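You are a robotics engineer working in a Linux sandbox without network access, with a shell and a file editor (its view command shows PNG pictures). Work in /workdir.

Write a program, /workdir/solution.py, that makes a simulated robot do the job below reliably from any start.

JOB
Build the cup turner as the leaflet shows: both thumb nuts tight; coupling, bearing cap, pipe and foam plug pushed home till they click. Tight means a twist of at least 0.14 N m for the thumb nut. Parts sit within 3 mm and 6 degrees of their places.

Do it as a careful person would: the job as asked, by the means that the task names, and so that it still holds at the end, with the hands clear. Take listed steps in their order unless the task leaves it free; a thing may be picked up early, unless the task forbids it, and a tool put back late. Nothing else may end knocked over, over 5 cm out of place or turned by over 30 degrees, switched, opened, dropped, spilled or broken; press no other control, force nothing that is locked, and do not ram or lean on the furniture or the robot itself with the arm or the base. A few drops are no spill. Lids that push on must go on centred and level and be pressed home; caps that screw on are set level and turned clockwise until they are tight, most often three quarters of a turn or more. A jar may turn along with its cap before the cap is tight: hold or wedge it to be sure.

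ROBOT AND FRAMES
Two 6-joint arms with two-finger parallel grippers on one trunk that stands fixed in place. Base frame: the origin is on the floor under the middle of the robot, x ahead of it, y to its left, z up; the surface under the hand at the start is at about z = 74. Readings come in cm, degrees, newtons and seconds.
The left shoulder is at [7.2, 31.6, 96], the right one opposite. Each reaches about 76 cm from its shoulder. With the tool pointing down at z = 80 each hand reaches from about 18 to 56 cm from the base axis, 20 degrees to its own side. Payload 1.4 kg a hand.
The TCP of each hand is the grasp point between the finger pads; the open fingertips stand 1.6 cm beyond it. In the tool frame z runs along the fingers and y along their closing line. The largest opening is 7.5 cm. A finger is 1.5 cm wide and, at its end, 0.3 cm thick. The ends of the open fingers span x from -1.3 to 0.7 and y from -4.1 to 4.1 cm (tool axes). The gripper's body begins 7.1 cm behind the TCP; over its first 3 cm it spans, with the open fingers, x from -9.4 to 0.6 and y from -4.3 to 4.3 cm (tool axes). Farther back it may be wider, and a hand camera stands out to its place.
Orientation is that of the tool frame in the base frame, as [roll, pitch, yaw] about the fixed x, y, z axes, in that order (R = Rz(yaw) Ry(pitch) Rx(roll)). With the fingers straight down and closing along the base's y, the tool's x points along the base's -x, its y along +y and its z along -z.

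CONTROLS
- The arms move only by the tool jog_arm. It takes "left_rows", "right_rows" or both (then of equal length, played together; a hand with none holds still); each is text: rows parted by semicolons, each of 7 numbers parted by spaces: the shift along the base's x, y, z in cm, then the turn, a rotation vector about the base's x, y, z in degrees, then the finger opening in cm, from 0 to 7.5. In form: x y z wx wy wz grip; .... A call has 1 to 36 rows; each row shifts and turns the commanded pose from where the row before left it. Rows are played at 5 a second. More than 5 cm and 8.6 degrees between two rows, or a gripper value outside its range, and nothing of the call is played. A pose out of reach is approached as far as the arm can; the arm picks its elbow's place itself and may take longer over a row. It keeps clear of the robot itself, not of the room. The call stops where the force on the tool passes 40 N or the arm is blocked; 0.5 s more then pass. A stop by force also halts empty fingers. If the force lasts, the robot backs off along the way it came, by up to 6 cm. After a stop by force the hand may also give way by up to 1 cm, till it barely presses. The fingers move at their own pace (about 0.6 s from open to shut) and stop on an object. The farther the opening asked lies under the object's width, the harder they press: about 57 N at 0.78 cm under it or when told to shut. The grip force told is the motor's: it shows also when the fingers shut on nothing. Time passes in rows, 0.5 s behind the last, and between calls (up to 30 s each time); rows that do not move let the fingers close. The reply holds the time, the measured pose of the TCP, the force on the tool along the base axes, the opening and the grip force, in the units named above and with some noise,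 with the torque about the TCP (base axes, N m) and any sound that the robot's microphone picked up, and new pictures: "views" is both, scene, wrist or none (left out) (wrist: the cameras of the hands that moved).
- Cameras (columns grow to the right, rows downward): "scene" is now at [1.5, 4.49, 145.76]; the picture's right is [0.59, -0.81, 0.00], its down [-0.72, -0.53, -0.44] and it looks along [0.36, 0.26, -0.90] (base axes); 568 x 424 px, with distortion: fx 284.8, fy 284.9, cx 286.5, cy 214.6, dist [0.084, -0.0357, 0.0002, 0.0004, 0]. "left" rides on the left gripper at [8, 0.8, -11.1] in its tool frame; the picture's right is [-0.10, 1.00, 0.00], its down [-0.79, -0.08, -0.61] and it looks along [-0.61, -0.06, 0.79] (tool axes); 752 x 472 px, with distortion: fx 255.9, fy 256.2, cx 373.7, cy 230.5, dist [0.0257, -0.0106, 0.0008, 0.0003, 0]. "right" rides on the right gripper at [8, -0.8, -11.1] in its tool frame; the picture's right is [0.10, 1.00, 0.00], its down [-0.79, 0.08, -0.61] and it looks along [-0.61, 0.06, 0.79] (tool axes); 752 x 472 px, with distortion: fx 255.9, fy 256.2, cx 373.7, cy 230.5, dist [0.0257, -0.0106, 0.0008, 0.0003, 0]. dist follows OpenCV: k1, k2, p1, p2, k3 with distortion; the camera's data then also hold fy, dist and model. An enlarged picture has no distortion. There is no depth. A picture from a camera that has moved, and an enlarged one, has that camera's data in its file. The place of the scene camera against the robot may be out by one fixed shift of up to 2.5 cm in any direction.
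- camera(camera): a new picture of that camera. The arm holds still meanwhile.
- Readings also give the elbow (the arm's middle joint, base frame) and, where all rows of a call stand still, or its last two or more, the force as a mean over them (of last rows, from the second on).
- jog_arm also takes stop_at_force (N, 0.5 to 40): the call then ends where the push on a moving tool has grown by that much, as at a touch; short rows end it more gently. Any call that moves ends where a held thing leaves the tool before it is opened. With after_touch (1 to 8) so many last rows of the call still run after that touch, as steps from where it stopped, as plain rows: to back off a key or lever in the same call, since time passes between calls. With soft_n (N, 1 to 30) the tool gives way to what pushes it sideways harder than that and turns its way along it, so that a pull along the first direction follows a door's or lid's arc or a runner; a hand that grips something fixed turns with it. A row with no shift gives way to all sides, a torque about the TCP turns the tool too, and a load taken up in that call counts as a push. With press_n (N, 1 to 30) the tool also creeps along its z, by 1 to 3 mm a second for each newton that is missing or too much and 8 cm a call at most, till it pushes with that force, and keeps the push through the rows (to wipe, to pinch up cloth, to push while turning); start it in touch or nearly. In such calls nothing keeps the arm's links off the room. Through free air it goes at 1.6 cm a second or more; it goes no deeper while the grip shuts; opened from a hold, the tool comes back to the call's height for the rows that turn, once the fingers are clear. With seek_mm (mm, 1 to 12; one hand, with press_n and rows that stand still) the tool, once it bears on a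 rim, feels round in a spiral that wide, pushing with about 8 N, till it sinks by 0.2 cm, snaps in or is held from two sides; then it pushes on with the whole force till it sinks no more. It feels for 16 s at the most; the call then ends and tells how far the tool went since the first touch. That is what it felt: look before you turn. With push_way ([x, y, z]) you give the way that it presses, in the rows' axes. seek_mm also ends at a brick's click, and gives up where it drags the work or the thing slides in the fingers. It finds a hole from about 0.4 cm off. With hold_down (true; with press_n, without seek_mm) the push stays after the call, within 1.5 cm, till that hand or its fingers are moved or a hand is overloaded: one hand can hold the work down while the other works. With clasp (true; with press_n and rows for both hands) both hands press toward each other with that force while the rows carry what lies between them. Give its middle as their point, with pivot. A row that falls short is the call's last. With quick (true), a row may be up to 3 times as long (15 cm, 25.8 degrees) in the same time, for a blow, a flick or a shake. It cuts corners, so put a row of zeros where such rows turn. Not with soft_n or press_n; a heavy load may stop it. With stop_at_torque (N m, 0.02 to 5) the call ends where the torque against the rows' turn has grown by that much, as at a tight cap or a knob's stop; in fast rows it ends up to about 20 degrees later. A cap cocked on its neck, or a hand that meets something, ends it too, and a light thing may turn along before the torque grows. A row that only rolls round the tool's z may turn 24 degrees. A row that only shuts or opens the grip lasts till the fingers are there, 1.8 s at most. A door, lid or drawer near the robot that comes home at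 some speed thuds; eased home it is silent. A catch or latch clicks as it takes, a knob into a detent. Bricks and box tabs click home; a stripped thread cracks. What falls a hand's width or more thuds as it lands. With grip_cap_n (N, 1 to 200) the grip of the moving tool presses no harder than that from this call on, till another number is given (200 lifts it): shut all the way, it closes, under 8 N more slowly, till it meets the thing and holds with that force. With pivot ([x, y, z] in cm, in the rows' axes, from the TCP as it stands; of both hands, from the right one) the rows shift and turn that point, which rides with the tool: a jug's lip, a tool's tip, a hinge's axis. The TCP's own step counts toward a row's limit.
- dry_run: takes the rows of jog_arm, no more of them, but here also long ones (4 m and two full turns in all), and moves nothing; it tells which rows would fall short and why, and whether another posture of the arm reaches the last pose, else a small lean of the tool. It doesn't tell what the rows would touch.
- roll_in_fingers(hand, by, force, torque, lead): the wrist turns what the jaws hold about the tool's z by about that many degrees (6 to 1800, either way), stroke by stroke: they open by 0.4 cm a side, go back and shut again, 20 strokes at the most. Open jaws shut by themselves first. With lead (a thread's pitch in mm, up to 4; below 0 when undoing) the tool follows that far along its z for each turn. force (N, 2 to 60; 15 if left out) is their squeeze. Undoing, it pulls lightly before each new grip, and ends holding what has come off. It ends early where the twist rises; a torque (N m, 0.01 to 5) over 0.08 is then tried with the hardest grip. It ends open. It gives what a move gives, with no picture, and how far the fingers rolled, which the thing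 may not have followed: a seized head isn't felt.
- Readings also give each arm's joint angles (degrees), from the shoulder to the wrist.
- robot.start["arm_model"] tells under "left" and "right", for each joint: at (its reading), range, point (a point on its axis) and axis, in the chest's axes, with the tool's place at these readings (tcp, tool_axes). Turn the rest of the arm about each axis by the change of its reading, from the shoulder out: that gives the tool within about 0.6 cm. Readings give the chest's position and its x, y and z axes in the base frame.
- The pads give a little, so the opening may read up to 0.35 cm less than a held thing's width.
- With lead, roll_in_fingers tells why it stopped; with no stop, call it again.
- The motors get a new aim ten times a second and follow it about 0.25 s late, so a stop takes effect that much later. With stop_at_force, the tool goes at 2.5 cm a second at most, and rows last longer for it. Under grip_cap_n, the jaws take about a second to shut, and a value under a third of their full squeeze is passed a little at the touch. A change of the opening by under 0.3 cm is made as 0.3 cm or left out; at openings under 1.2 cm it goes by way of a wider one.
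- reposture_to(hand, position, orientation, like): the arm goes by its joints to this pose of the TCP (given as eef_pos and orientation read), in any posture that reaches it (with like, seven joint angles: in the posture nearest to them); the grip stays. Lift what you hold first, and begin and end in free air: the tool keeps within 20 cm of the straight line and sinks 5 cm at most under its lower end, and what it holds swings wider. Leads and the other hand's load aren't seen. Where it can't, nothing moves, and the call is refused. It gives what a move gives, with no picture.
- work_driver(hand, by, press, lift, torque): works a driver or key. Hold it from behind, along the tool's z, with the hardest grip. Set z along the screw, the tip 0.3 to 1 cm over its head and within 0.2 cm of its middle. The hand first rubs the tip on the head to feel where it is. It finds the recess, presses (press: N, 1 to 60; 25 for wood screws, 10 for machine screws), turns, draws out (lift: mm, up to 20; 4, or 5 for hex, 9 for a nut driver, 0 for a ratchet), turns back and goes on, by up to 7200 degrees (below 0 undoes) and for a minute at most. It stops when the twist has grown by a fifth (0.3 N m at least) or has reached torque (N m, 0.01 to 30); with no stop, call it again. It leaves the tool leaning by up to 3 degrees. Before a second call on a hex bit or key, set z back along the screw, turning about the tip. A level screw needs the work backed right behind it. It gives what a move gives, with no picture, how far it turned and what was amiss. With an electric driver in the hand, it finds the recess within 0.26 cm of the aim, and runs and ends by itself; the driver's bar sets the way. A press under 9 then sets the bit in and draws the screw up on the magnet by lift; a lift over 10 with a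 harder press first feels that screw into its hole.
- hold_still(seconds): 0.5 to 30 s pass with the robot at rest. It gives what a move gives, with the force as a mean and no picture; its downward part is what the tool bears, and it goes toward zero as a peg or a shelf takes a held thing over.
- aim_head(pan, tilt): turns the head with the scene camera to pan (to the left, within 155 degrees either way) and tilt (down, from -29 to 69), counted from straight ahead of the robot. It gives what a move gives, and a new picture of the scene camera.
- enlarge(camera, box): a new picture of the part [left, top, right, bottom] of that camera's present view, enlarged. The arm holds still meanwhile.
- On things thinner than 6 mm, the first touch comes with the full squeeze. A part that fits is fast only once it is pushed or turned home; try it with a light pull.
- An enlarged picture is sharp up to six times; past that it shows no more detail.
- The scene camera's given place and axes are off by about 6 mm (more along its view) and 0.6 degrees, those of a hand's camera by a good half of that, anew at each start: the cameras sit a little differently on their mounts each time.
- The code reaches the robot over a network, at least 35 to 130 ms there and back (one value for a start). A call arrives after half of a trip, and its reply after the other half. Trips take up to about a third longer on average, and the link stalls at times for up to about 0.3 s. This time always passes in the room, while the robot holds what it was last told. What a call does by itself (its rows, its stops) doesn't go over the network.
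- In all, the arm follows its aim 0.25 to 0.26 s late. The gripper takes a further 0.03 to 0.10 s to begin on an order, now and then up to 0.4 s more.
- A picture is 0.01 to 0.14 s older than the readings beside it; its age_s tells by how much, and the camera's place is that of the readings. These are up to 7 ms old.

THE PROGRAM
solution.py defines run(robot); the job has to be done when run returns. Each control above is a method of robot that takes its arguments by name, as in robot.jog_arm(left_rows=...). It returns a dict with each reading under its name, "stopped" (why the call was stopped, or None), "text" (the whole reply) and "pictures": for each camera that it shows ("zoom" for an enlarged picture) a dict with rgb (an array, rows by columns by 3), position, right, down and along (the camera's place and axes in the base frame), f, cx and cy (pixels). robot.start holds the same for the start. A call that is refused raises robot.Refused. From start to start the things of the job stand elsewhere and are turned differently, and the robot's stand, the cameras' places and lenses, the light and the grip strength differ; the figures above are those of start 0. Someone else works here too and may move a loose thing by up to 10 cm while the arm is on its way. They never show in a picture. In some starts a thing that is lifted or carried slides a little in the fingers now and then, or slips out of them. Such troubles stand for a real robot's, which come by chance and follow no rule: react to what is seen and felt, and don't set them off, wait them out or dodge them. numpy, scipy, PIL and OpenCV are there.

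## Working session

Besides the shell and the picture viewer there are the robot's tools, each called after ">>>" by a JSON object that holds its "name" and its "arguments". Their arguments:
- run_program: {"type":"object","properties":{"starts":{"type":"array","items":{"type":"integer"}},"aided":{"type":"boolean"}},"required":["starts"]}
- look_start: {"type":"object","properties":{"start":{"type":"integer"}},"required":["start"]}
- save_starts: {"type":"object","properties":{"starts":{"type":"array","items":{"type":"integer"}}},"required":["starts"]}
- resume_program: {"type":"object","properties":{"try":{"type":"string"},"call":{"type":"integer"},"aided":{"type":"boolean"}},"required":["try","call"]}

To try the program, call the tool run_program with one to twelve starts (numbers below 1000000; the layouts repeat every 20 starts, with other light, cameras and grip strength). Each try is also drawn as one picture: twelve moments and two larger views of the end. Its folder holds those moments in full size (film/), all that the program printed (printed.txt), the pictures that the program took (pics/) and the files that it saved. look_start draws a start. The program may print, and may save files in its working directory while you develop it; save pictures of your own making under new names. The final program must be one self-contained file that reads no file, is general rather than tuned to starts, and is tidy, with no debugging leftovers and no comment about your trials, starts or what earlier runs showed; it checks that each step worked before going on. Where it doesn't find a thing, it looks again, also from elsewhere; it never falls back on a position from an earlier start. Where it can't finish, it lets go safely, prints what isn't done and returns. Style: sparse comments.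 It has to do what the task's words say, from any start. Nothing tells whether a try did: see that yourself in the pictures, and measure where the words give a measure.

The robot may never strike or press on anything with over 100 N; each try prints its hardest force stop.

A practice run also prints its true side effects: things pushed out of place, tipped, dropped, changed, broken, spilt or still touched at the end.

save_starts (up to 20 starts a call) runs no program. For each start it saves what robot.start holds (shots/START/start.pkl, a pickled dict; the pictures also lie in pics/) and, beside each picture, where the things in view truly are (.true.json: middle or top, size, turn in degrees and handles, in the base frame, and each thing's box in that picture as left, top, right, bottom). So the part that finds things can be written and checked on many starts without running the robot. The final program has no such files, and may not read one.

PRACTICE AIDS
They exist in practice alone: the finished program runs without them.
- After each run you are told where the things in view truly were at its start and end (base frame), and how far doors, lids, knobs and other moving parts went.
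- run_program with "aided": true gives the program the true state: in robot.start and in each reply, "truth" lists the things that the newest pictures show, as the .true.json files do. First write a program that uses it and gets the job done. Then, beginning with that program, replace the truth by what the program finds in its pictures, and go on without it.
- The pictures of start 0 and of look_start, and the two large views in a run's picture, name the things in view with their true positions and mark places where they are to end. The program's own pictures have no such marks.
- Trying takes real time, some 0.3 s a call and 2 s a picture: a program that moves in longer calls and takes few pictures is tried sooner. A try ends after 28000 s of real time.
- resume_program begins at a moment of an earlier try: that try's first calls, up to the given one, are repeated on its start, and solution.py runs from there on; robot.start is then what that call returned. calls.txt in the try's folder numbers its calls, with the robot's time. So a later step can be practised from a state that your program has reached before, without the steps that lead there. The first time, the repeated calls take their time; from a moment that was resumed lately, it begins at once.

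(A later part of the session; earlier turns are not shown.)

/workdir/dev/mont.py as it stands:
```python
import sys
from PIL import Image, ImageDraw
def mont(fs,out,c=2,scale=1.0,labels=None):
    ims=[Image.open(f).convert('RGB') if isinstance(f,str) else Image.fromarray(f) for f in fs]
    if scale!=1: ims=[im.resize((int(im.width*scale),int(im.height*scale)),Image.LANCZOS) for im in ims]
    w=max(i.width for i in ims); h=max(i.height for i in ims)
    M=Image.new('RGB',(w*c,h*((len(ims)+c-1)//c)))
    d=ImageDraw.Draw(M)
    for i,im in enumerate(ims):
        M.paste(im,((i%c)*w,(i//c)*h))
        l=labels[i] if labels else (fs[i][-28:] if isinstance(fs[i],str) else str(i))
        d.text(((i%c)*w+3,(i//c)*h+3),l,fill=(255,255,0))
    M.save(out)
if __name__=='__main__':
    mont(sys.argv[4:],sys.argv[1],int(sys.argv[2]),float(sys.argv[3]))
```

```bash
cd /workdir; cat src/c_parts.py | cut -c1-200; cat src/h_move.py
```

```text
# ---------------------------------------------------------------- the parts, each with x along the pipe and z up

LEVEL = pose(R=[[0, 0, 1], [1, 0, 0], [0, 1, 0]])
HALF_TURN = about(2, [0, 180])
ANY_ROLL = about(0, np.arange(0, 360, 15))
Grip = namedtuple('Grip', 'T width cost opening', defaults=[0, None])


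def grips(point, closing, width, depths=(0.5,), cost=0.0):
    """Tool poses all round a closing line; depths tell how far beyond the TCP that line lies."""
    start = pose(point, between(Y, closing))
    return [Grip(start @ T @ flip @ pose((0, 0, -depth)), width, cost + 0.6 * k)
            for T in about(1, np.arange(0, 360, 15)) for flip in HALF_TURN for k, depth in enumerate(depths)]


def rest(up, height):
    return pose((0, 0, height), between(up, Z))


class Shape:
    """twins: turns that change nothing. rests: the ways it can lie. top: the height at which others may lie on it."""

    def __init__(self, mesh, blocks, rests, holds=(), twins=(SAME,), colour='grey', painted=None, top=0):
        self.mesh, self.blocks, self.rests, self.colour, self.top = mesh, blocks, rests, colour, top
        self.grips, self.twins = list(holds), np.array(twins)
        self.balls = balls(mesh.surface(max(1.0, mesh.radius / 4)), 0.0)
        self.painted = mesh.corners if painted is None else painted
        self.blob = np.sqrt(np.prod(np.sort(np.ptp(self.painted, axis=0))[1:])) / 2
        self.level = apply(rests[0], self.painted.mean(0))[2] + 1.5 * (not top)
        self.sunk = apply(rests[0], mesh.corners)[:, 2].min() < -1
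        self.stands = [T for T in rests if abs(apply(T, mesh.corners)[:, 2].min()) < 0.2]
        self.lies = self.distinct([yaw @ T for T in rests for yaw in about(2, np.arange(0, 360, 10))], 8)

    def apart(self, A, B):
        """The least angle between the poses A and B, of which there may be many."""
        traces = np.einsum('...ij,kij->...k', np.asarray(B)[..., :3, :3], (A @ self.twins)[:, :3, :3])
        return np.arccos(min((traces.max() - 1) / 2, 1)) / RAD

    def slant(self, T):
        """How far a pose leans from the nearest way to lie."""
        return angle((T @ self.twins)[:, None, 2, :3], np.array(self.rests)[:, 2, :3]).min()

    def distinct(self, poses, degrees):
        kept = poses[:1]
        for T in poses[1:]:
            if self.apart(T, [U for U in kept if abs(U[2, 3] - T[2, 3]) < 0.3] or [T @ turn(99 * (X + Y + Z))]) > degrees:
                kept.append(T)
        return kept

    def leans(self):
        """Ways to lie aslant, as on the edge of a board."""
        slants = [turn(a * axis) for axis in (X, Y) for a in (-18, 18, -40, 40)[:2 + 2 * (self.mesh.radius < 2)]]
        poses = [yaw @ slant @ T for T in self.rests[:3] for slant in slants for yaw in about(2, np.arange(0, 360, 15))]
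        return [pose((0, 0, -apply(pose(R=T[:3, :3]), self.mesh.corners)[:, 2].min()), T[:3, :3])
                for T in self.distinct([pose(R=T[:3, :3]) for T in poses], 12)]


def upright(thickness, top, radius, mouth, stud, stud_top):
    half = [(2.3, -1.5), (2.5, -1.3), (2.5, 0), (5, 0), (5, top - 0.4), (4.6, top), (radius + mouth, top),
            (radius, top - mouth)]
    arc = [(radius * np.cos(a), 7.5 - radius * np.sin(a)) for a in np.linspace(0, np.pi, 13)]
    xs, pin = (-thickness / 2, thickness / 2), [(0, top - 0.3), (0.3, top - 0.3), (0.3, stud_top - 0.08),
                                                (0.22, stud_top), (0, stud_top)]
    mesh = Mesh(prism(half + arc + [(-y, z) for y, z in half[::-1]], *xs, LEVEL),
                *[lathe(pin, pose((0, y, 0)), 16) for y in (-stud, stud)])
    blocks = [block(xs, (-2.5, 2.5), (-1.5, 0)), block(xs, (-5, 5), (0, 7.5 - radius))]
    for s in (-1, 1):
        blocks += [block(xs, (s * radius, s * 5), (0, top)), rod(0.3, top, stud_top, pose((0, s * stud, 0)))]
    prong = (radius + 5) / 2
    holds = grips((0, prong - 0.3, 6.5), X, thickness) + grips((0, prong, 7.5), X, thickness, cost=0.5)
    holds += grips((0, 0, 4.6), X, thickness, cost=-0.5) + grips((0, prong, 8.2), Y, 5 - radius, (0.7,), 3)
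    return Shape(mesh, blocks, [SAME, rest(X, thickness / 2), rest(Y, 5)], holds, HALF_TURN, 'wood')


def beam(width, length, height, holes, top_radius, low_radius, colour):
    size = [(-v / 2, v / 2) for v in (width, length, height)]
    rings = [(np.array([0, y, s * height / 2]), s * Z, r)
             for y in (-holes, holes) for s, r in ((1, top_radius), (-1, low_radius))]
    holds = grips((0, 0, 0), X, width, (1.1, 1.4)) + grips((0, 0, 0), Z, height, (1.1, 1.4), 1)
    for axis, size_across in ((X, width), (Z, height)):
        holds += grips((0, 0.27 * length, 0), axis, size_across, (1.1, 1.4), 2.5)
    rests = [rest(Z, height / 2), rest(X, width / 2)] + [rest(-Z, height / 2)] * (top_radius != low_radius)
    return Shape(Mesh(box(*size), rings=rings), [block(*size)], rests, holds, HALF_TURN, colour)


def make_base():
    hollows = [((-12.45, -10.55), (-2.55, 2.55), 1.7), ((-1.15, 0.15), (-2.55, 2.55), 1.7),
               ((2.89, 14.09), (-2.92, 2.92), 0.4)]
    blocks = [block((-15, 15), (s * 2.9, s * 6), (0, 2.1)) for s in (-1, 1)]
    for x0, x1, top in ((-15, -12.45, 2.1), (-12.45, -10.55, 0.4), (-10.55, 2.89, 2.1), (2.89, 15, 1.7)):
        blocks.append(block((x0, x1), (-3, 3), (0, top)))
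    return Shape(Mesh(plate((-15, 15), (-6, 6), (0.3, 2.1), hollows)), blocks, [SAME], colour='wood', top=2.1)


def make_motor():
    body = [(0, -1.2), (2.7, -1.2), (2.7, -1.03), (2.46, -1.03), (2.46, 1.16), (0, 1.16)]
    shaft = [(0, 1), (0.35, 1), (0.35, 2.7), (0.25, 2.8), (0, 2.8)]
    ears = [((0.99, 1.16), ys, (-0.58, 0.58)) for ys in ((2.42, 3.3), (-3.3, -2.42))]
    mesh = Mesh(lathe(body, LEVEL), lathe(shaft, LEVEL, 20), *[box(*ear) for ear in ears])
    blocks = [rod(2.46, -1.2, 1.16, LEVEL), rod(2.7, -1.2, -1.03, LEVEL), rod(0.35, 1, 2.8, LEVEL)]
    holds = grips((-0.02, 0, 1.5), X, 2.36, (0.6, 0.9)) + grips((-0.2, 0, 0), Z, 5.4, (0.8,), 3)
    rests = [pose((0, 0, 3.2)), rest(X, 1.2)] + [pose((0, 0, 2.55), rot(6 * Y) @ rot(roll * X)) for roll in (0, -45, 45)]
    return Shape(mesh, blocks + [block(*ear) for ear in ears], rests, holds, about(0, [0, 180]))


def make_nut():
    profile = [(0, -0.65), (0.75, -0.65), (0.75, -0.2), (1.12, -0.2), (1.12, 0.59), (1.06, 0.65), (0, 0.65)]
    mesh = Mesh(lathe(profile), rings=[(0.65 * Z, Z, 0.34), (-0.65 * Z, -Z, 0.43)])
    holds = grips((0, 0, 0.22), Y, 2.2, (0.85, 1.1, 1.28)) + grips((0, 0, 0), Z, 1.3, (1.0,), 2)[:2]
    return Shape(mesh, [rod(1.1, -0.2, 0.65), rod(0.75, -0.65, 0)], [rest(Z, 0.65), rest(-Z, 0.65), rest(X, 1.1)],
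                 holds, about(2, np.arange(0, 360, 15)), 'gold')


def make_coupling():
    profile = [(0, -0.6), (0.37, -0.6), (0.37, -1.65), (0.52, -1.8), (1.25, -1.8), (1.35, -1.7), (1.35, 1.8),
               (1.25, 1.8), (1.1, 1.65), (1.1, 0), (0, 0)]
    return Shape(Mesh(lathe(profile, LEVEL)), [rod(1.35, -1.8, 1.8, LEVEL)],
                 [rest(Z, 1.35), rest(X, 1.8), rest(-X, 1.8)], grips((0.3, 0, 0), Y, 2.7, (0.6, 0.9)), ANY_ROLL)


def make_bush():
    half = [(1.14, -0.76), (1.29, -0.91), (1.8, -0.91), (1.8, -0.66), (1.45, -0.66)]
    profile = half + [(r, -z) for r, z in half[::-1]] + half[:1]
    holds = grips((0, 0, 0.9), X, 1.82) + grips((0, 0, 0), Y, 3.6, (0.9,), 3)
    return Shape(Mesh(lathe(profile, LEVEL)), [rod(1.8, -0.91, 0.91, LEVEL)], [rest(Z, 1.8), rest(X, 0.91)], holds,
                 [a @ b for a in ANY_ROLL for b in HALF_TURN])


def make_pipe():
    profile = [(0.8, -10), (0.97, -10), (1.07, -9.9), (1.07, 9.9), (0.97, 10), (0.8, 10), (0.8, -10)]
    band = [(1.02, 2.7), (1.075, 2.7), (1.075, 5.7), (1.02, 5.7)]
    holds = grips((1, 0, 0), Y, 2.14, (0.7, 1.0)) + grips((4, 0, 0), Y, 2.14, (0.7, 1.0), 1.5)
    return Shape(Mesh(lathe(profile, LEVEL, 28), lathe(band, LEVEL, 28)), [rod(1.07, -10, 10, LEVEL)],
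                 [rest(Z, 1.07)], holds, ANY_ROLL, 'blue', Mesh(lathe(band, LEVEL, 12)).corners)


def make_foam():
    profile = [(0, 1.2), (1.09, 1.2), (1.09, -2.6), (1.29, -2.8), (2.7, -2.8), (2.9, -2.6), (2.9, 1.6), (2.4, 2.8),
               (0, 2.8)]
    holds = [Grip(pose((0, 0, 2.9), rot(90 * Z) @ rot(180 * Y)) @ flip, 5.6, 0) for flip in HALF_TURN]
    return Shape(Mesh(lathe(profile, LEVEL)), [rod(2.9, -2.8, 2.8, LEVEL)], [rest(Z, 2.9), rest(X, 2.8), rest(-X, 2.8)],
                 holds, ANY_ROLL, 'green')


def make_tray():
    size = (-5.5, 5.5), (-2.8, 2.8), (-0.9, 0.9)
    holds = grips((0, 0, 0.2), Y, 5.6, (0.9, 1.2)) + grips((3, 0, 0.2), Y, 5.6, (0.9, 1.2), 1.5)
    holds += grips((0, 1.8, 0), Z, 1.8, cost=4) + grips((5.35, 0, 0.45), X, 0.3, (0.95,), 4)
    holds += grips((0, 2.65, 0.45), Y, 0.3, (0.95,), 2.5) + grips((2.5, 2.65, 0.45), Y, 0.3, (0.95,), 3.5)
    holds += grips((-2.5, 2.65, 0.45), Y, 0.3, (0.95,), 3.5)
    blocks = [block(*size[:2], (-0.9, -0.55))]
    for s in (-1, 1):
        blocks += [block((s * 5.2, s * 5.5), *size[1:]), block(size[0], (s * 2.5, s * 2.8), size[2])]
    return Shape(Mesh(plate(*size, [((-5.2, 5.2), (-2.5, 2.5), 1.45)])), blocks,
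                 [rest(Z, 0.9), rest(-Z, 0.9), rest(Y, 2.8)], holds, HALF_TURN, 'pink')


def make_board():
    size = (-12, 12), (-14, 14), (0, 1.8)
    return Shape(Mesh(box(*size)), [block(*size)], [SAME], twins=HALF_TURN, colour='dark', top=1.8)


def make_leaflet():
    lean = turn(-29 * X)
    sheet = Mesh([apply(lean, face) for face in box((-21, 21), (0, 0.05), (1.1, 30.8))])
    shape = Shape(sheet, carried([block((-22, 22), (-0.5, 12), (0, 31.5))], lean), [SAME], colour='print')
    shape.lies = list(about(2, np.arange(-130, -49, 5)))
    return shape


def make_shapes():
    board, nut = make_board(), make_nut()
    return {
        'base': make_base(), 'leaflet': make_leaflet(), 'first board': board, 'second board': board,
        'pipe upright': upright(1.2, 9.0, 1.5, 0.1, 3.0, 10.0),
        'motor upright': upright(1.8, 9.85, 2.53, 0.2, 3.7, 12.05),
        'motor': make_motor(), 'pipe': make_pipe(), 'foam plug': make_foam(), 'coupling': make_coupling(),
        'bush': make_bush(), 'drip tray': make_tray(), 'bearing cap': beam(1.2, 8, 1.4, 3.0, 0.31, 0.41, 'red'),
        'clamp bar': beam(1.8, 10, 1.2, 3.7, 0.36, 0.36, 'brown'), 'first nut': nut, 'second nut': nut,
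    }


# ---------------------------------------------------------------- moving

def tremor(moving, still):
    """A fading tremor that frees the joints of their friction."""
    sizes = np.r_[np.full(moving - 1, 1.8), np.linspace(2, 0.8, still), 0]
    return np.outer(sizes * (-1) ** np.arange(len(sizes)), FRICTION * (1, 1, -1, 1, -1, 1))


class Mover(Scene):
    def other(self, arm):
        return self.right if arm is self.left else self.left

    def jog(self, plans, **options):
        """Plays the joint aims of one or both arms; tells why it stopped, if it did."""
        rows = {arm: [] for arm in plans}
        for aims in zip(*plans.values()):
            count = max(arm.strides(arm.aim, aim, 3 if 'quick' in options else 1) for arm, aim in zip(plans, aims))
            for arm, aim in zip(plans, aims):
                rows[arm] += arm.rows(arm.aim, aim, count)
                arm.aim = aim
        for k in range(0, max(map(len, rows.values())), 36):
            texts = {arm.side + '_rows': ';'.join(rows[arm][k:k + 36]) for arm in plans}
            stopped = self.call('jog_arm', views='none', **texts, **options)['stopped']
            if stopped:
                for arm in plans:
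                    arm.aim = arm.q
                return stopped

    def follow(self, arm, path):
        """Moves through free air."""
        if np.isnan(path).any():
            raise Trouble('a pose is out of reach')
        if self.jog({arm: arm.aims(path)}):
            raise Trouble(f'the {arm.side} arm was stopped')
        arm.aim = arm.q + np.clip(arm.aim - arm.q, -1.3 * FRICTION, 1.3 * FRICTION)

    def slide(self, arm, T, pace=1.0):
        self.follow(arm, arm.line(T, pace))

    def shake(self, arm, path, rows=9, **options):
        if np.isnan(path).any():
            raise Trouble('a pose is out of reach')
        if self.jog({arm: np.concatenate([path, [path[-1]] * rows]) + tremor(len(path), rows)}, **options):
            raise Trouble(f'the {arm.side} arm was stopped')

    def settle(self, arm, T, within=0.1, tip=None):
        """Brings the tool, or its point tip, within that distance of its place in free air."""
        for gain in (0.75, 0.5, 0.4, 0.3):
            miss = gap(arm.T, T)
            lever = 0 * Z if tip is None else tip - arm.T[:3, 3]
            if norm(miss[:3] + np.cross(miss[3:], lever) * RAD) < within and norm(miss[3:]) < 7 * within:
                return
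            self.shake(arm, arm.readings_for(T[None]))
            arm.aim = arm.aim + gain * (arm.q - arm.aim)

    def fingers(self, arm, opening, **options):
        arm.order = float(np.clip(opening, 0, WIDEST))
        self.jog({arm: [arm.aim]}, **options)

    def clutter(self, without=()):
        """The things on the table, and the space around the work that has not been looked at."""
        (low, high), every = self.span(), (-150, 150)
        blocks = [block(every, (high, 150), (0, 150)), block((10, 150), (-150, low), (70, 82)),
                  block((72 if self.things['leaflet'].known else 50, 150), every, (70, 101))]
        return blocks + [b for thing in self.known() if thing not in without for b in carried(thing.shape.blocks, thing.T)]

    def room(self, arm, without=(), extra=()):
        """What an arm has to keep clear of."""
        blocks = self.clutter((arm.held, *without)) + carried([block((-30, 60), (-150, 150), (-10, 0))], self.table.T)
        if not all(self.things[name].known for name in HOLDERS):
            blocks.append(block((10, 150), (-150, 150), (70, 88)))
        if self.other(arm) not in without:
            blocks += self.other(arm).blocks()
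        return Solids(blocks + list(extra))

    def clearance(self, arm, room, q, hand):
        true = arm.true(q)
        return min(room.clearance(moved(arm.forward(true), hand)), room.clearance(arm.link_balls(true)),
                   TRUNK.clearance(moved(arm.forward(q), hand)) + 0.7)

    def load(self, arm, opening):
        hand = arm.hand_balls(opening)
        return np.concatenate([hand, moved(arm.held.local, arm.held.shape.balls)]) if arm.held else hand

    def route(self, arm, goal, opening):
        """Joint readings that lead to the goal with room to spare."""
        room, hand, random = self.room(arm), self.load(arm, opening), self.belief.random
        ends = [(arm.forward(q)[:3, 3], self.clearance(arm, room, q, hand)) for q in (arm.q, goal)]

        def steps(points, pace):
            legs = []
                n = max(norm((b - a)[:3]) / 4.2, norm((b - a)[3:]) / 7.5) / pace
                legs.append(np.linspace(a, b, int(n) + 2)[1:])
            return np.concatenate(legs)

        def free(points, spare):
            for q in random.permutation(steps(points, 0.5)):
                at = arm.forward(q)[:3, 3]
                need = min([spare] + [c - 0.25 + 0.15 * norm(at - p) for p, c in ends])
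                if self.clearance(arm, room, q, hand) < need:
                    return False
            return True

        routes = [[arm.q, goal]]
        for k in range(260):
            lifts = np.array([[0, -1, -0.3, 0.6, 0, 0]]) * random.uniform(2, 14 + k / 8, (2, 1))
            vias = np.array([arm.q, goal]) + lifts + random.normal(size=(2, 6)) * k / 14
            vias = np.clip(vias, np.maximum(LOW + 2, (-180, -90, 26, -90, 0, -180)), HIGH - 2)
            routes.append([arm.q, *[vias, vias[:1], vias[1:], [vias.mean(0)]][k % 4], goal])
        routes.sort(key=lambda points: len(steps(points, 0.5)))
        for spare in (2.2, 1.0):
            for points in routes:
                if free(points, spare):
                    return steps(points, 0.75 if arm.held else 1.0)
        raise Trouble(f'the {arm.side} arm finds no way')

    def travel(self, arm, T, opening=None):
        goal = arm.readings_for(T) if T.shape == (4, 4) else T
        if np.isnan(goal).any():
            raise Trouble('a pose is out of reach')
        opening = arm.opening if opening is None else opening
        path = self.route(arm, goal, max(opening, arm.opening))
        if not arm.held:
            arm.order = opening
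        self.follow(arm, np.concatenate([path, [goal]]))

    def park(self, arm):
        goal = np.array([-88.0, -25, 112, 70, 90, 0])
        if np.abs(arm.q - goal).max() > 4 and not arm.held:
            self.travel(arm, goal)
```

```bash
cd /workdir; ls runs/041_start16/v09*; python dev/mont.py /tmp/m.png 2 1.0 runs/041_start16/v092.jpg runs/041_start16/v093.jpg runs/041_start16/v094.jpg runs/041_start16/v096.jpg; cat runs/041_start16/printed.txt | tail -5 | cut -c1-300
```

```text
runs/041_start16/v090.jpg
runs/041_start16/v091.jpg
runs/041_start16/v092.jpg
runs/041_start16/v093.jpg
runs/041_start16/v094.jpg
runs/041_start16/v095.jpg
runs/041_start16/v096.jpg
runs/041_start16/v097.jpg
    if len(DEV.get('troubles', [])) > globals().get('MAXT', 3) or DEV['t'] > globals().get('MAXS', 2500): raise RuntimeError('dev stop')
                                                                                                          ^^^^^^^^^^^^^^^^^^^^^^^^^^^^^^
RuntimeError: dev stop

done 1020s real, cpu 154
```

View /tmp/m.png

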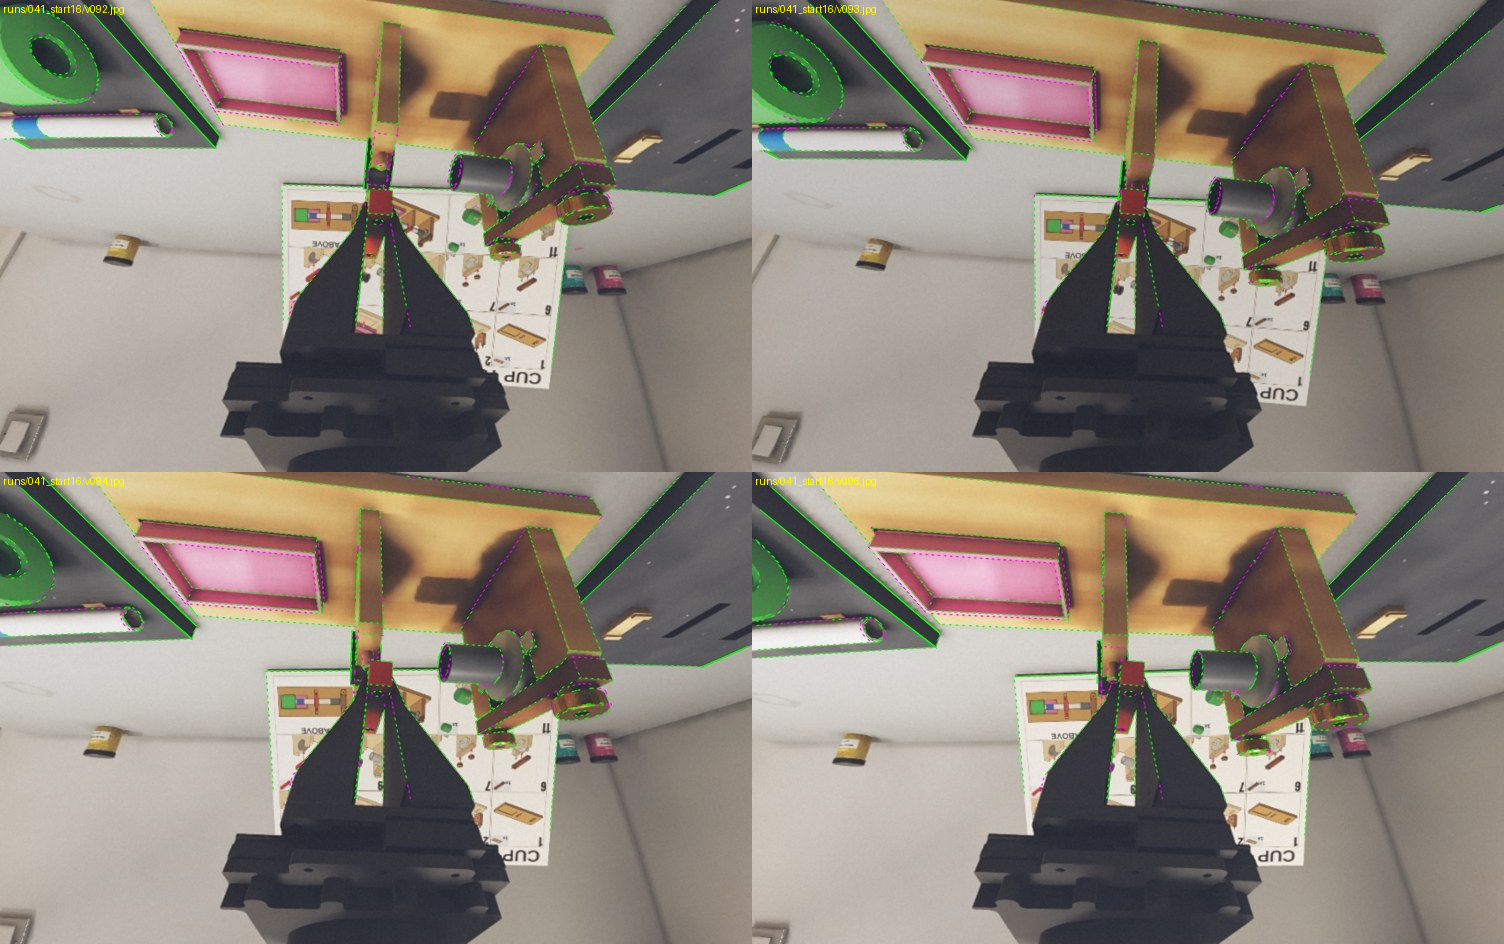

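```bash
cd /workdir; cut -c1-220 runs/041_start11/log.txt | awk '/CHECKPOINT coupling/,/^\[52[0-9] /' | grep -v '^  \|^Trace\|^$' | cut -c1-210 | head -90
```

```text
[431 941s] CHECKPOINT coupling
[431 941s] ways coupling target (4 28) ((9.34 right False))
[434 955s]   pic77 right x1.0 0.4s leaflet:0.46/148(0.48) B1:0.77/18(0.70) B2:0.64/158(0.35) PU:0.70/22(0.46) pipe:0.50/161(0.37) foam:0.70/52(0.34) coup:0.50/76(0.36) bush:0.54/168(0.33) tray:0.70/20(0.42) R:0
[436 957s]   pic78 right x3.6 0.3s B2:0.87/17(0.11) pipe:0.67/68(0.12) foam:0.52/109(0.10) R:0.75/271 coup:0.50/254(0.10) bush:0.62/376(0.11)
[442 970s] gripped coupling 2.70 2.65 [ 0.09  0.03 -0.03  0.06 -0.16 -0.17]
[443 972s] ways coupling target (0 1) ((6.97 right False))
[445 980s]       again False (leaflet MU bar base PU)
[445 980s]   pic79 right x1.0 2.3s B1:0.88/54(1.05) coup:0.52/99(0.08) R:0.60/113 leaflet:0.78/107(1.69) MU:0.71/20(1.01) motor:0.60/17(1.15) bar:0.58/33(1.20) base:0.74/123(0.93) PU:0.70/218(1.03)
[445 980s]   pic80 right x1.0 0.4s base:0.71/124(0.03) leaflet:0.80/109(0.14) B1:0.87/54(0.02) PU:0.71/217(0.01) MU:0.73/28(0.01) motor:0.73/18(0.02) coup:0.53/96(0.02) tray:0.54/41(0.05) bar:0.60/33(0.03) n2:0
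[445 980s] hold [ 0.1  -0.   -0.03  0.53  3.92  0.69] -0.04
[447 985s]   pic81 right x1.0 0.7s base:0.72/75(0.17) leaflet:0.86/67(0.16) B1:0.87/47(0.26) PU:0.67/252(0.17) MU:0.69/32(0.20) motor:0.67/19(0.20) coup:0.53/95(0.01) bar:0.58/37(0.20) n1:0.70/16(0.21) R:0.62/1
[451 996s] try 0 [0. 0. 0.] 1.48
[452 998s] fed 0.53 [ 2.5  0.8 -2.2] [ 0.53 -0.04  0.22]
[452 998s] touch 3.96 [ 0.27 -0.9  -0.33] [ 0.12 -0.31  0.94]
[454 1004s]   pic82 left x1.0 2.3s base:0.73/35(0.30) leaflet:0.67/321(0.41) B2:0.28/23(0.34) PU:0.69/60(0.29) MU:0.72/47(0.27) motor:0.64/62(0.39) foam:0.05/28(0.28) tray:0.37/14(0.31) bar:0.68/87(0.44) n1:0.5
[456 1010s] press 5 0.07 [-0.05 -0.    0.03] [ 0.3 -4.3 -0.3] ([-0.6  3.6 -0.6] [ 0.02 -0.02 -0.08 -0.45  0.56  0.43])
[457 1012s] press 7 0.21 [-0.09 -0.    0.02] [-0.8 -6.4  0.4] ([-0.5  3.8  0.5] [ 0.05 -0.03 -0.   -0.6   0.84  0.38])
[458 1013s] press 9 0.43 [-0.21 -0.01  0.02] [ 2.4 -3.8 -0.8] ([ 0.1  5.7 -1.1] [ 0.02 -0.16 -0.   -0.83  0.99  0.32])
[459 1015s] press 11 0.55 [-0.22 -0.01 -0.  ] [ -1.7 -11.9  -0.9] ([-0.5  7.3 -0.4] [ 0.03 -0.2  -0.02 -0.76  0.64  0.27])
[460 1016s] press 13 0.68 [-0.26 -0.01  0.07] [ 0.9 -7.6  1.4] ([-0.3  9.1 -1.2] [ 0.04 -0.21 -0.03 -0.92  0.94  0.23])
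[461 1018s] press 15 0.76 [-0.28 -0.01  0.07] [  0.4 -11.   -0.7] ([ 1.5 11.5 -1. ] [ 0.06 -0.26 -0.03 -1.03  1.05  0.45])
[462 1020s]     jog_arm heard: snap
[462 1020s] press 15 1.10 [-0.34 -0.01  0.15] [ -1.5 -18.3  -1.4] ([ 0.2 11.8 -1.6] [-0.03 -0.42  0.08 -1.29  1.35  0.32])
[470 1030s]   pic83 right x1.0 0.5s base:0.80/165(0.39) leaflet:0.83/53(0.42) B1:0.83/56(0.56) PU:0.67/198(0.37) MU:0.75/50(0.44) motor:0.62/47(0.42) coup:0.57/80(0.53) bar:0.61/50(0.39) n1:0.64/30(0.41) n2:0.4
[470 1030s] coupling sits [ 0.01 -0.1  -0.08  1.48  0.11 -0.45]
[470 1030s] CHECKPOINT bush
[470 1030s] ways bush target (0 62) ((3.25 right False))
[473 1041s]       again False (base leaflet B2 pipe foam bush tray)
[473 1041s]   pic84 right x1.0 2.2s B2:0.09/102(0.00) R:0.68/131 base:0.11/87(0.00) leaflet:0.07/36(0.00) pipe:0.28/71(0.00) foam:0.07/79(0.00) bush:0.18/57(0.00) tray:0.16/106(0.00)
[473 1041s]       refit 1.30 0.14 57
[473 1041s]       refit 4 0.41 51
[475 1046s]   pic85 right x3.9 2.9s R:0.67/287 B2:0.02/97(0.00) pipe:0.10/62(0.00) bush:0.12/306(0.00)
[475 1046s]       refit 1.30 0.18 307
[475 1046s]       refit 4 0.16 316
[475 1046s] TROUBLE the bush is not where it was
[478 1058s] outlook 0 right (bush)
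[479 1058s]       again True (base B2 pipe foam tray)
[479 1058s]   pic86 right x1.0 2.5s R:0.58/162 base:0.07/85(2.10) leaflet:0.73/112(3.00) B2:0.07/97(2.78) pipe:0.22/44(2.92) foam:0.18/56(2.34) tray:0.21/81(2.18)
[480 1058s]     bush holder [ 35.37 -23.44] ((-76.26 0.33) (-77.32 0.32))
[481 1058s]     bush [ 37.5 -16. ] ((120.92 0.98))
[483 1065s]       again True (base leaflet PU tray B2)
[483 1065s]   pic87 right x1.0 4.9s R:0.53/161 base:0.11/129(2.60) leaflet:0.25/42(2.95) PU:0.31/32(2.54) pipe:0.00/0(3.46) foam:0.88/4(3.38) tray:0.28/123(2.37) B2:0.05/165(3.45)
[484 1065s] CHECKPOINT inspect
[484 1065s]     inspect bush [ 0.68  0.   -0.73] ((96.77 0.86 B2 88 1) (28.83 0.70 B2 0 0))
[486 1076s]   pic88 right x1.0 4.1s foam:0.26/18(0.49) R:0.67/162 leaflet:0.80/159(1.02) B2:0.05/160(0.64) pipe:0.31/64(0.30)
[487 1076s] CHECKPOINT inspect
[487 1076s]     inspect bush [-0.12  0.67 -0.73] ((221.39 0.94 B2 85 6) (-0.16 0.52 B2 3 3))
[487 1076s] ways bush target (0 8) ((15.25 right True))
[489 1086s]       again True (base PU MU foam tray B2 pipe)
[489 1086s]   pic89 right x1.0 7.1s R:0.59/133 base:0.13/74(1.33) leaflet:0.00/0(1.46) B1:0.19/17(1.19) B2:0.10/144(1.53) PU:0.19/43(1.33) MU:0.32/25(1.31) motor:0.00/0(1.31) pipe:0.11/52(1.59) foam:0.15/26(1.5
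[491 1094s]   pic90 right x3.6 0.8s R:0.61/252 bush:0.53/431(0.25)
[495 1103s] gripped bush 3.60 3.44 [ 0.06  0.    0.    0.02 -0.04  0.11]
[496 1104s] ways bush target (0 1) ((8.62 right True))
[498 1112s]   pic91 right x1.0 3.6s bush:0.55/130(0.15) R:0.72/120 base:0.08/113(2.24) B2:0.15/103(0.67) pipe:0.17/63(0.50) foam:0.24/49(0.83) tray:0.22/101(1.89) leaflet:0.74/148(1.89)
[498 1112s] hold [-0.1  -0.   -0.11  0.24  0.51  0.  ] 0.00
[500 1124s]   pic92 left x1.0 4.9s leaflet:0.30/93(0.50) L:0.73/134 bush:0.44/44(0.83) B2:0.10/163(0.67) pipe:0.18/85(0.75) foam:0.12/103(0.71) base:0.12/171(0.13) tray:0.14/140(0.13)
[500 1124s]       refit 1.30 0.53 49
[500 1124s]       refit 4 0.47 63
[502 1134s]       again False (B2 pipe foam)
[502 1134s]   pic93 left x3.8 3.8s L:0.63/238 leaflet:0.55/50(0.28) bush:0.54/260(0.49) B2:0.14/118(0.29) pipe:0.07/230(0.30) foam:0.29/36(0.29)
[506 1145s] gripped bush 1.82 0.00 [-0.06  0.02  0.2   0.26 -0.   -0.12]
[506 1145s] TROUBLE the fingers missed the bush
[510 1152s]   pic94 left x1.0 3.0s leaflet:0.44/110(0.58) L:0.60/166 B2:0.14/95(0.32) pipe:0.22/85(0.36) foam:0.08/92(0.33)
[511 1152s] CHECKPOINT inspect
[511 1152s]     inspect bush [ 0.14 -0.78 -0.62] ((22.19 0.73 B2 21 21) (16.09 0.72 table 8 8))
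[513 1161s]   pic95 left x1.0 5.9s leaflet:0.54/113(0.82) L:0.56/166 base:0.17/99(0.27) B2:0.11/117(0.40) PU:0.72/85(0.27) pipe:0.23/74(0.48) foam:0.10/70(0.43) tray:0.15/187(0.20)
[514 1161s] CHECKPOINT inspect
[514 1161s]     inspect bush [ 0.79  0.   -0.62] ((-15.40 0.42 table 24 24) (-30.39 0.40 table 12 12))
[515 1170s] outlook 0 left (bush)
[516 1170s]   pic96 left x1.0 5.3s base:0.17/126(0.32) leaflet:0.45/95(0.39) PU:0.61/65(0.37) tray:0.31/139(0.31) L:0.57/166 B2:0.06/163(0.33) pipe:0.34/62(0.35) foam:0.13/50(0.31)
[517 1170s]     bush holder [ 37.54 -21.14] ((-62.95 0.33) (-63.09 0.33))
[518 1170s]     bush [42.25 -3.25] ((-44.08 0.38) (-45.71 0.40) (-49.49 0.41))
[519 1170s]     bush [ 51.75 -15.5 ] ((-11.16 0.50) (-11.66 0.50) (-12.20 0.49))
[520 1170s]     bush [50.25 -6.  ] ((-19.76 0.47) (-23.58 0.46) (-26.76 0.47))
```

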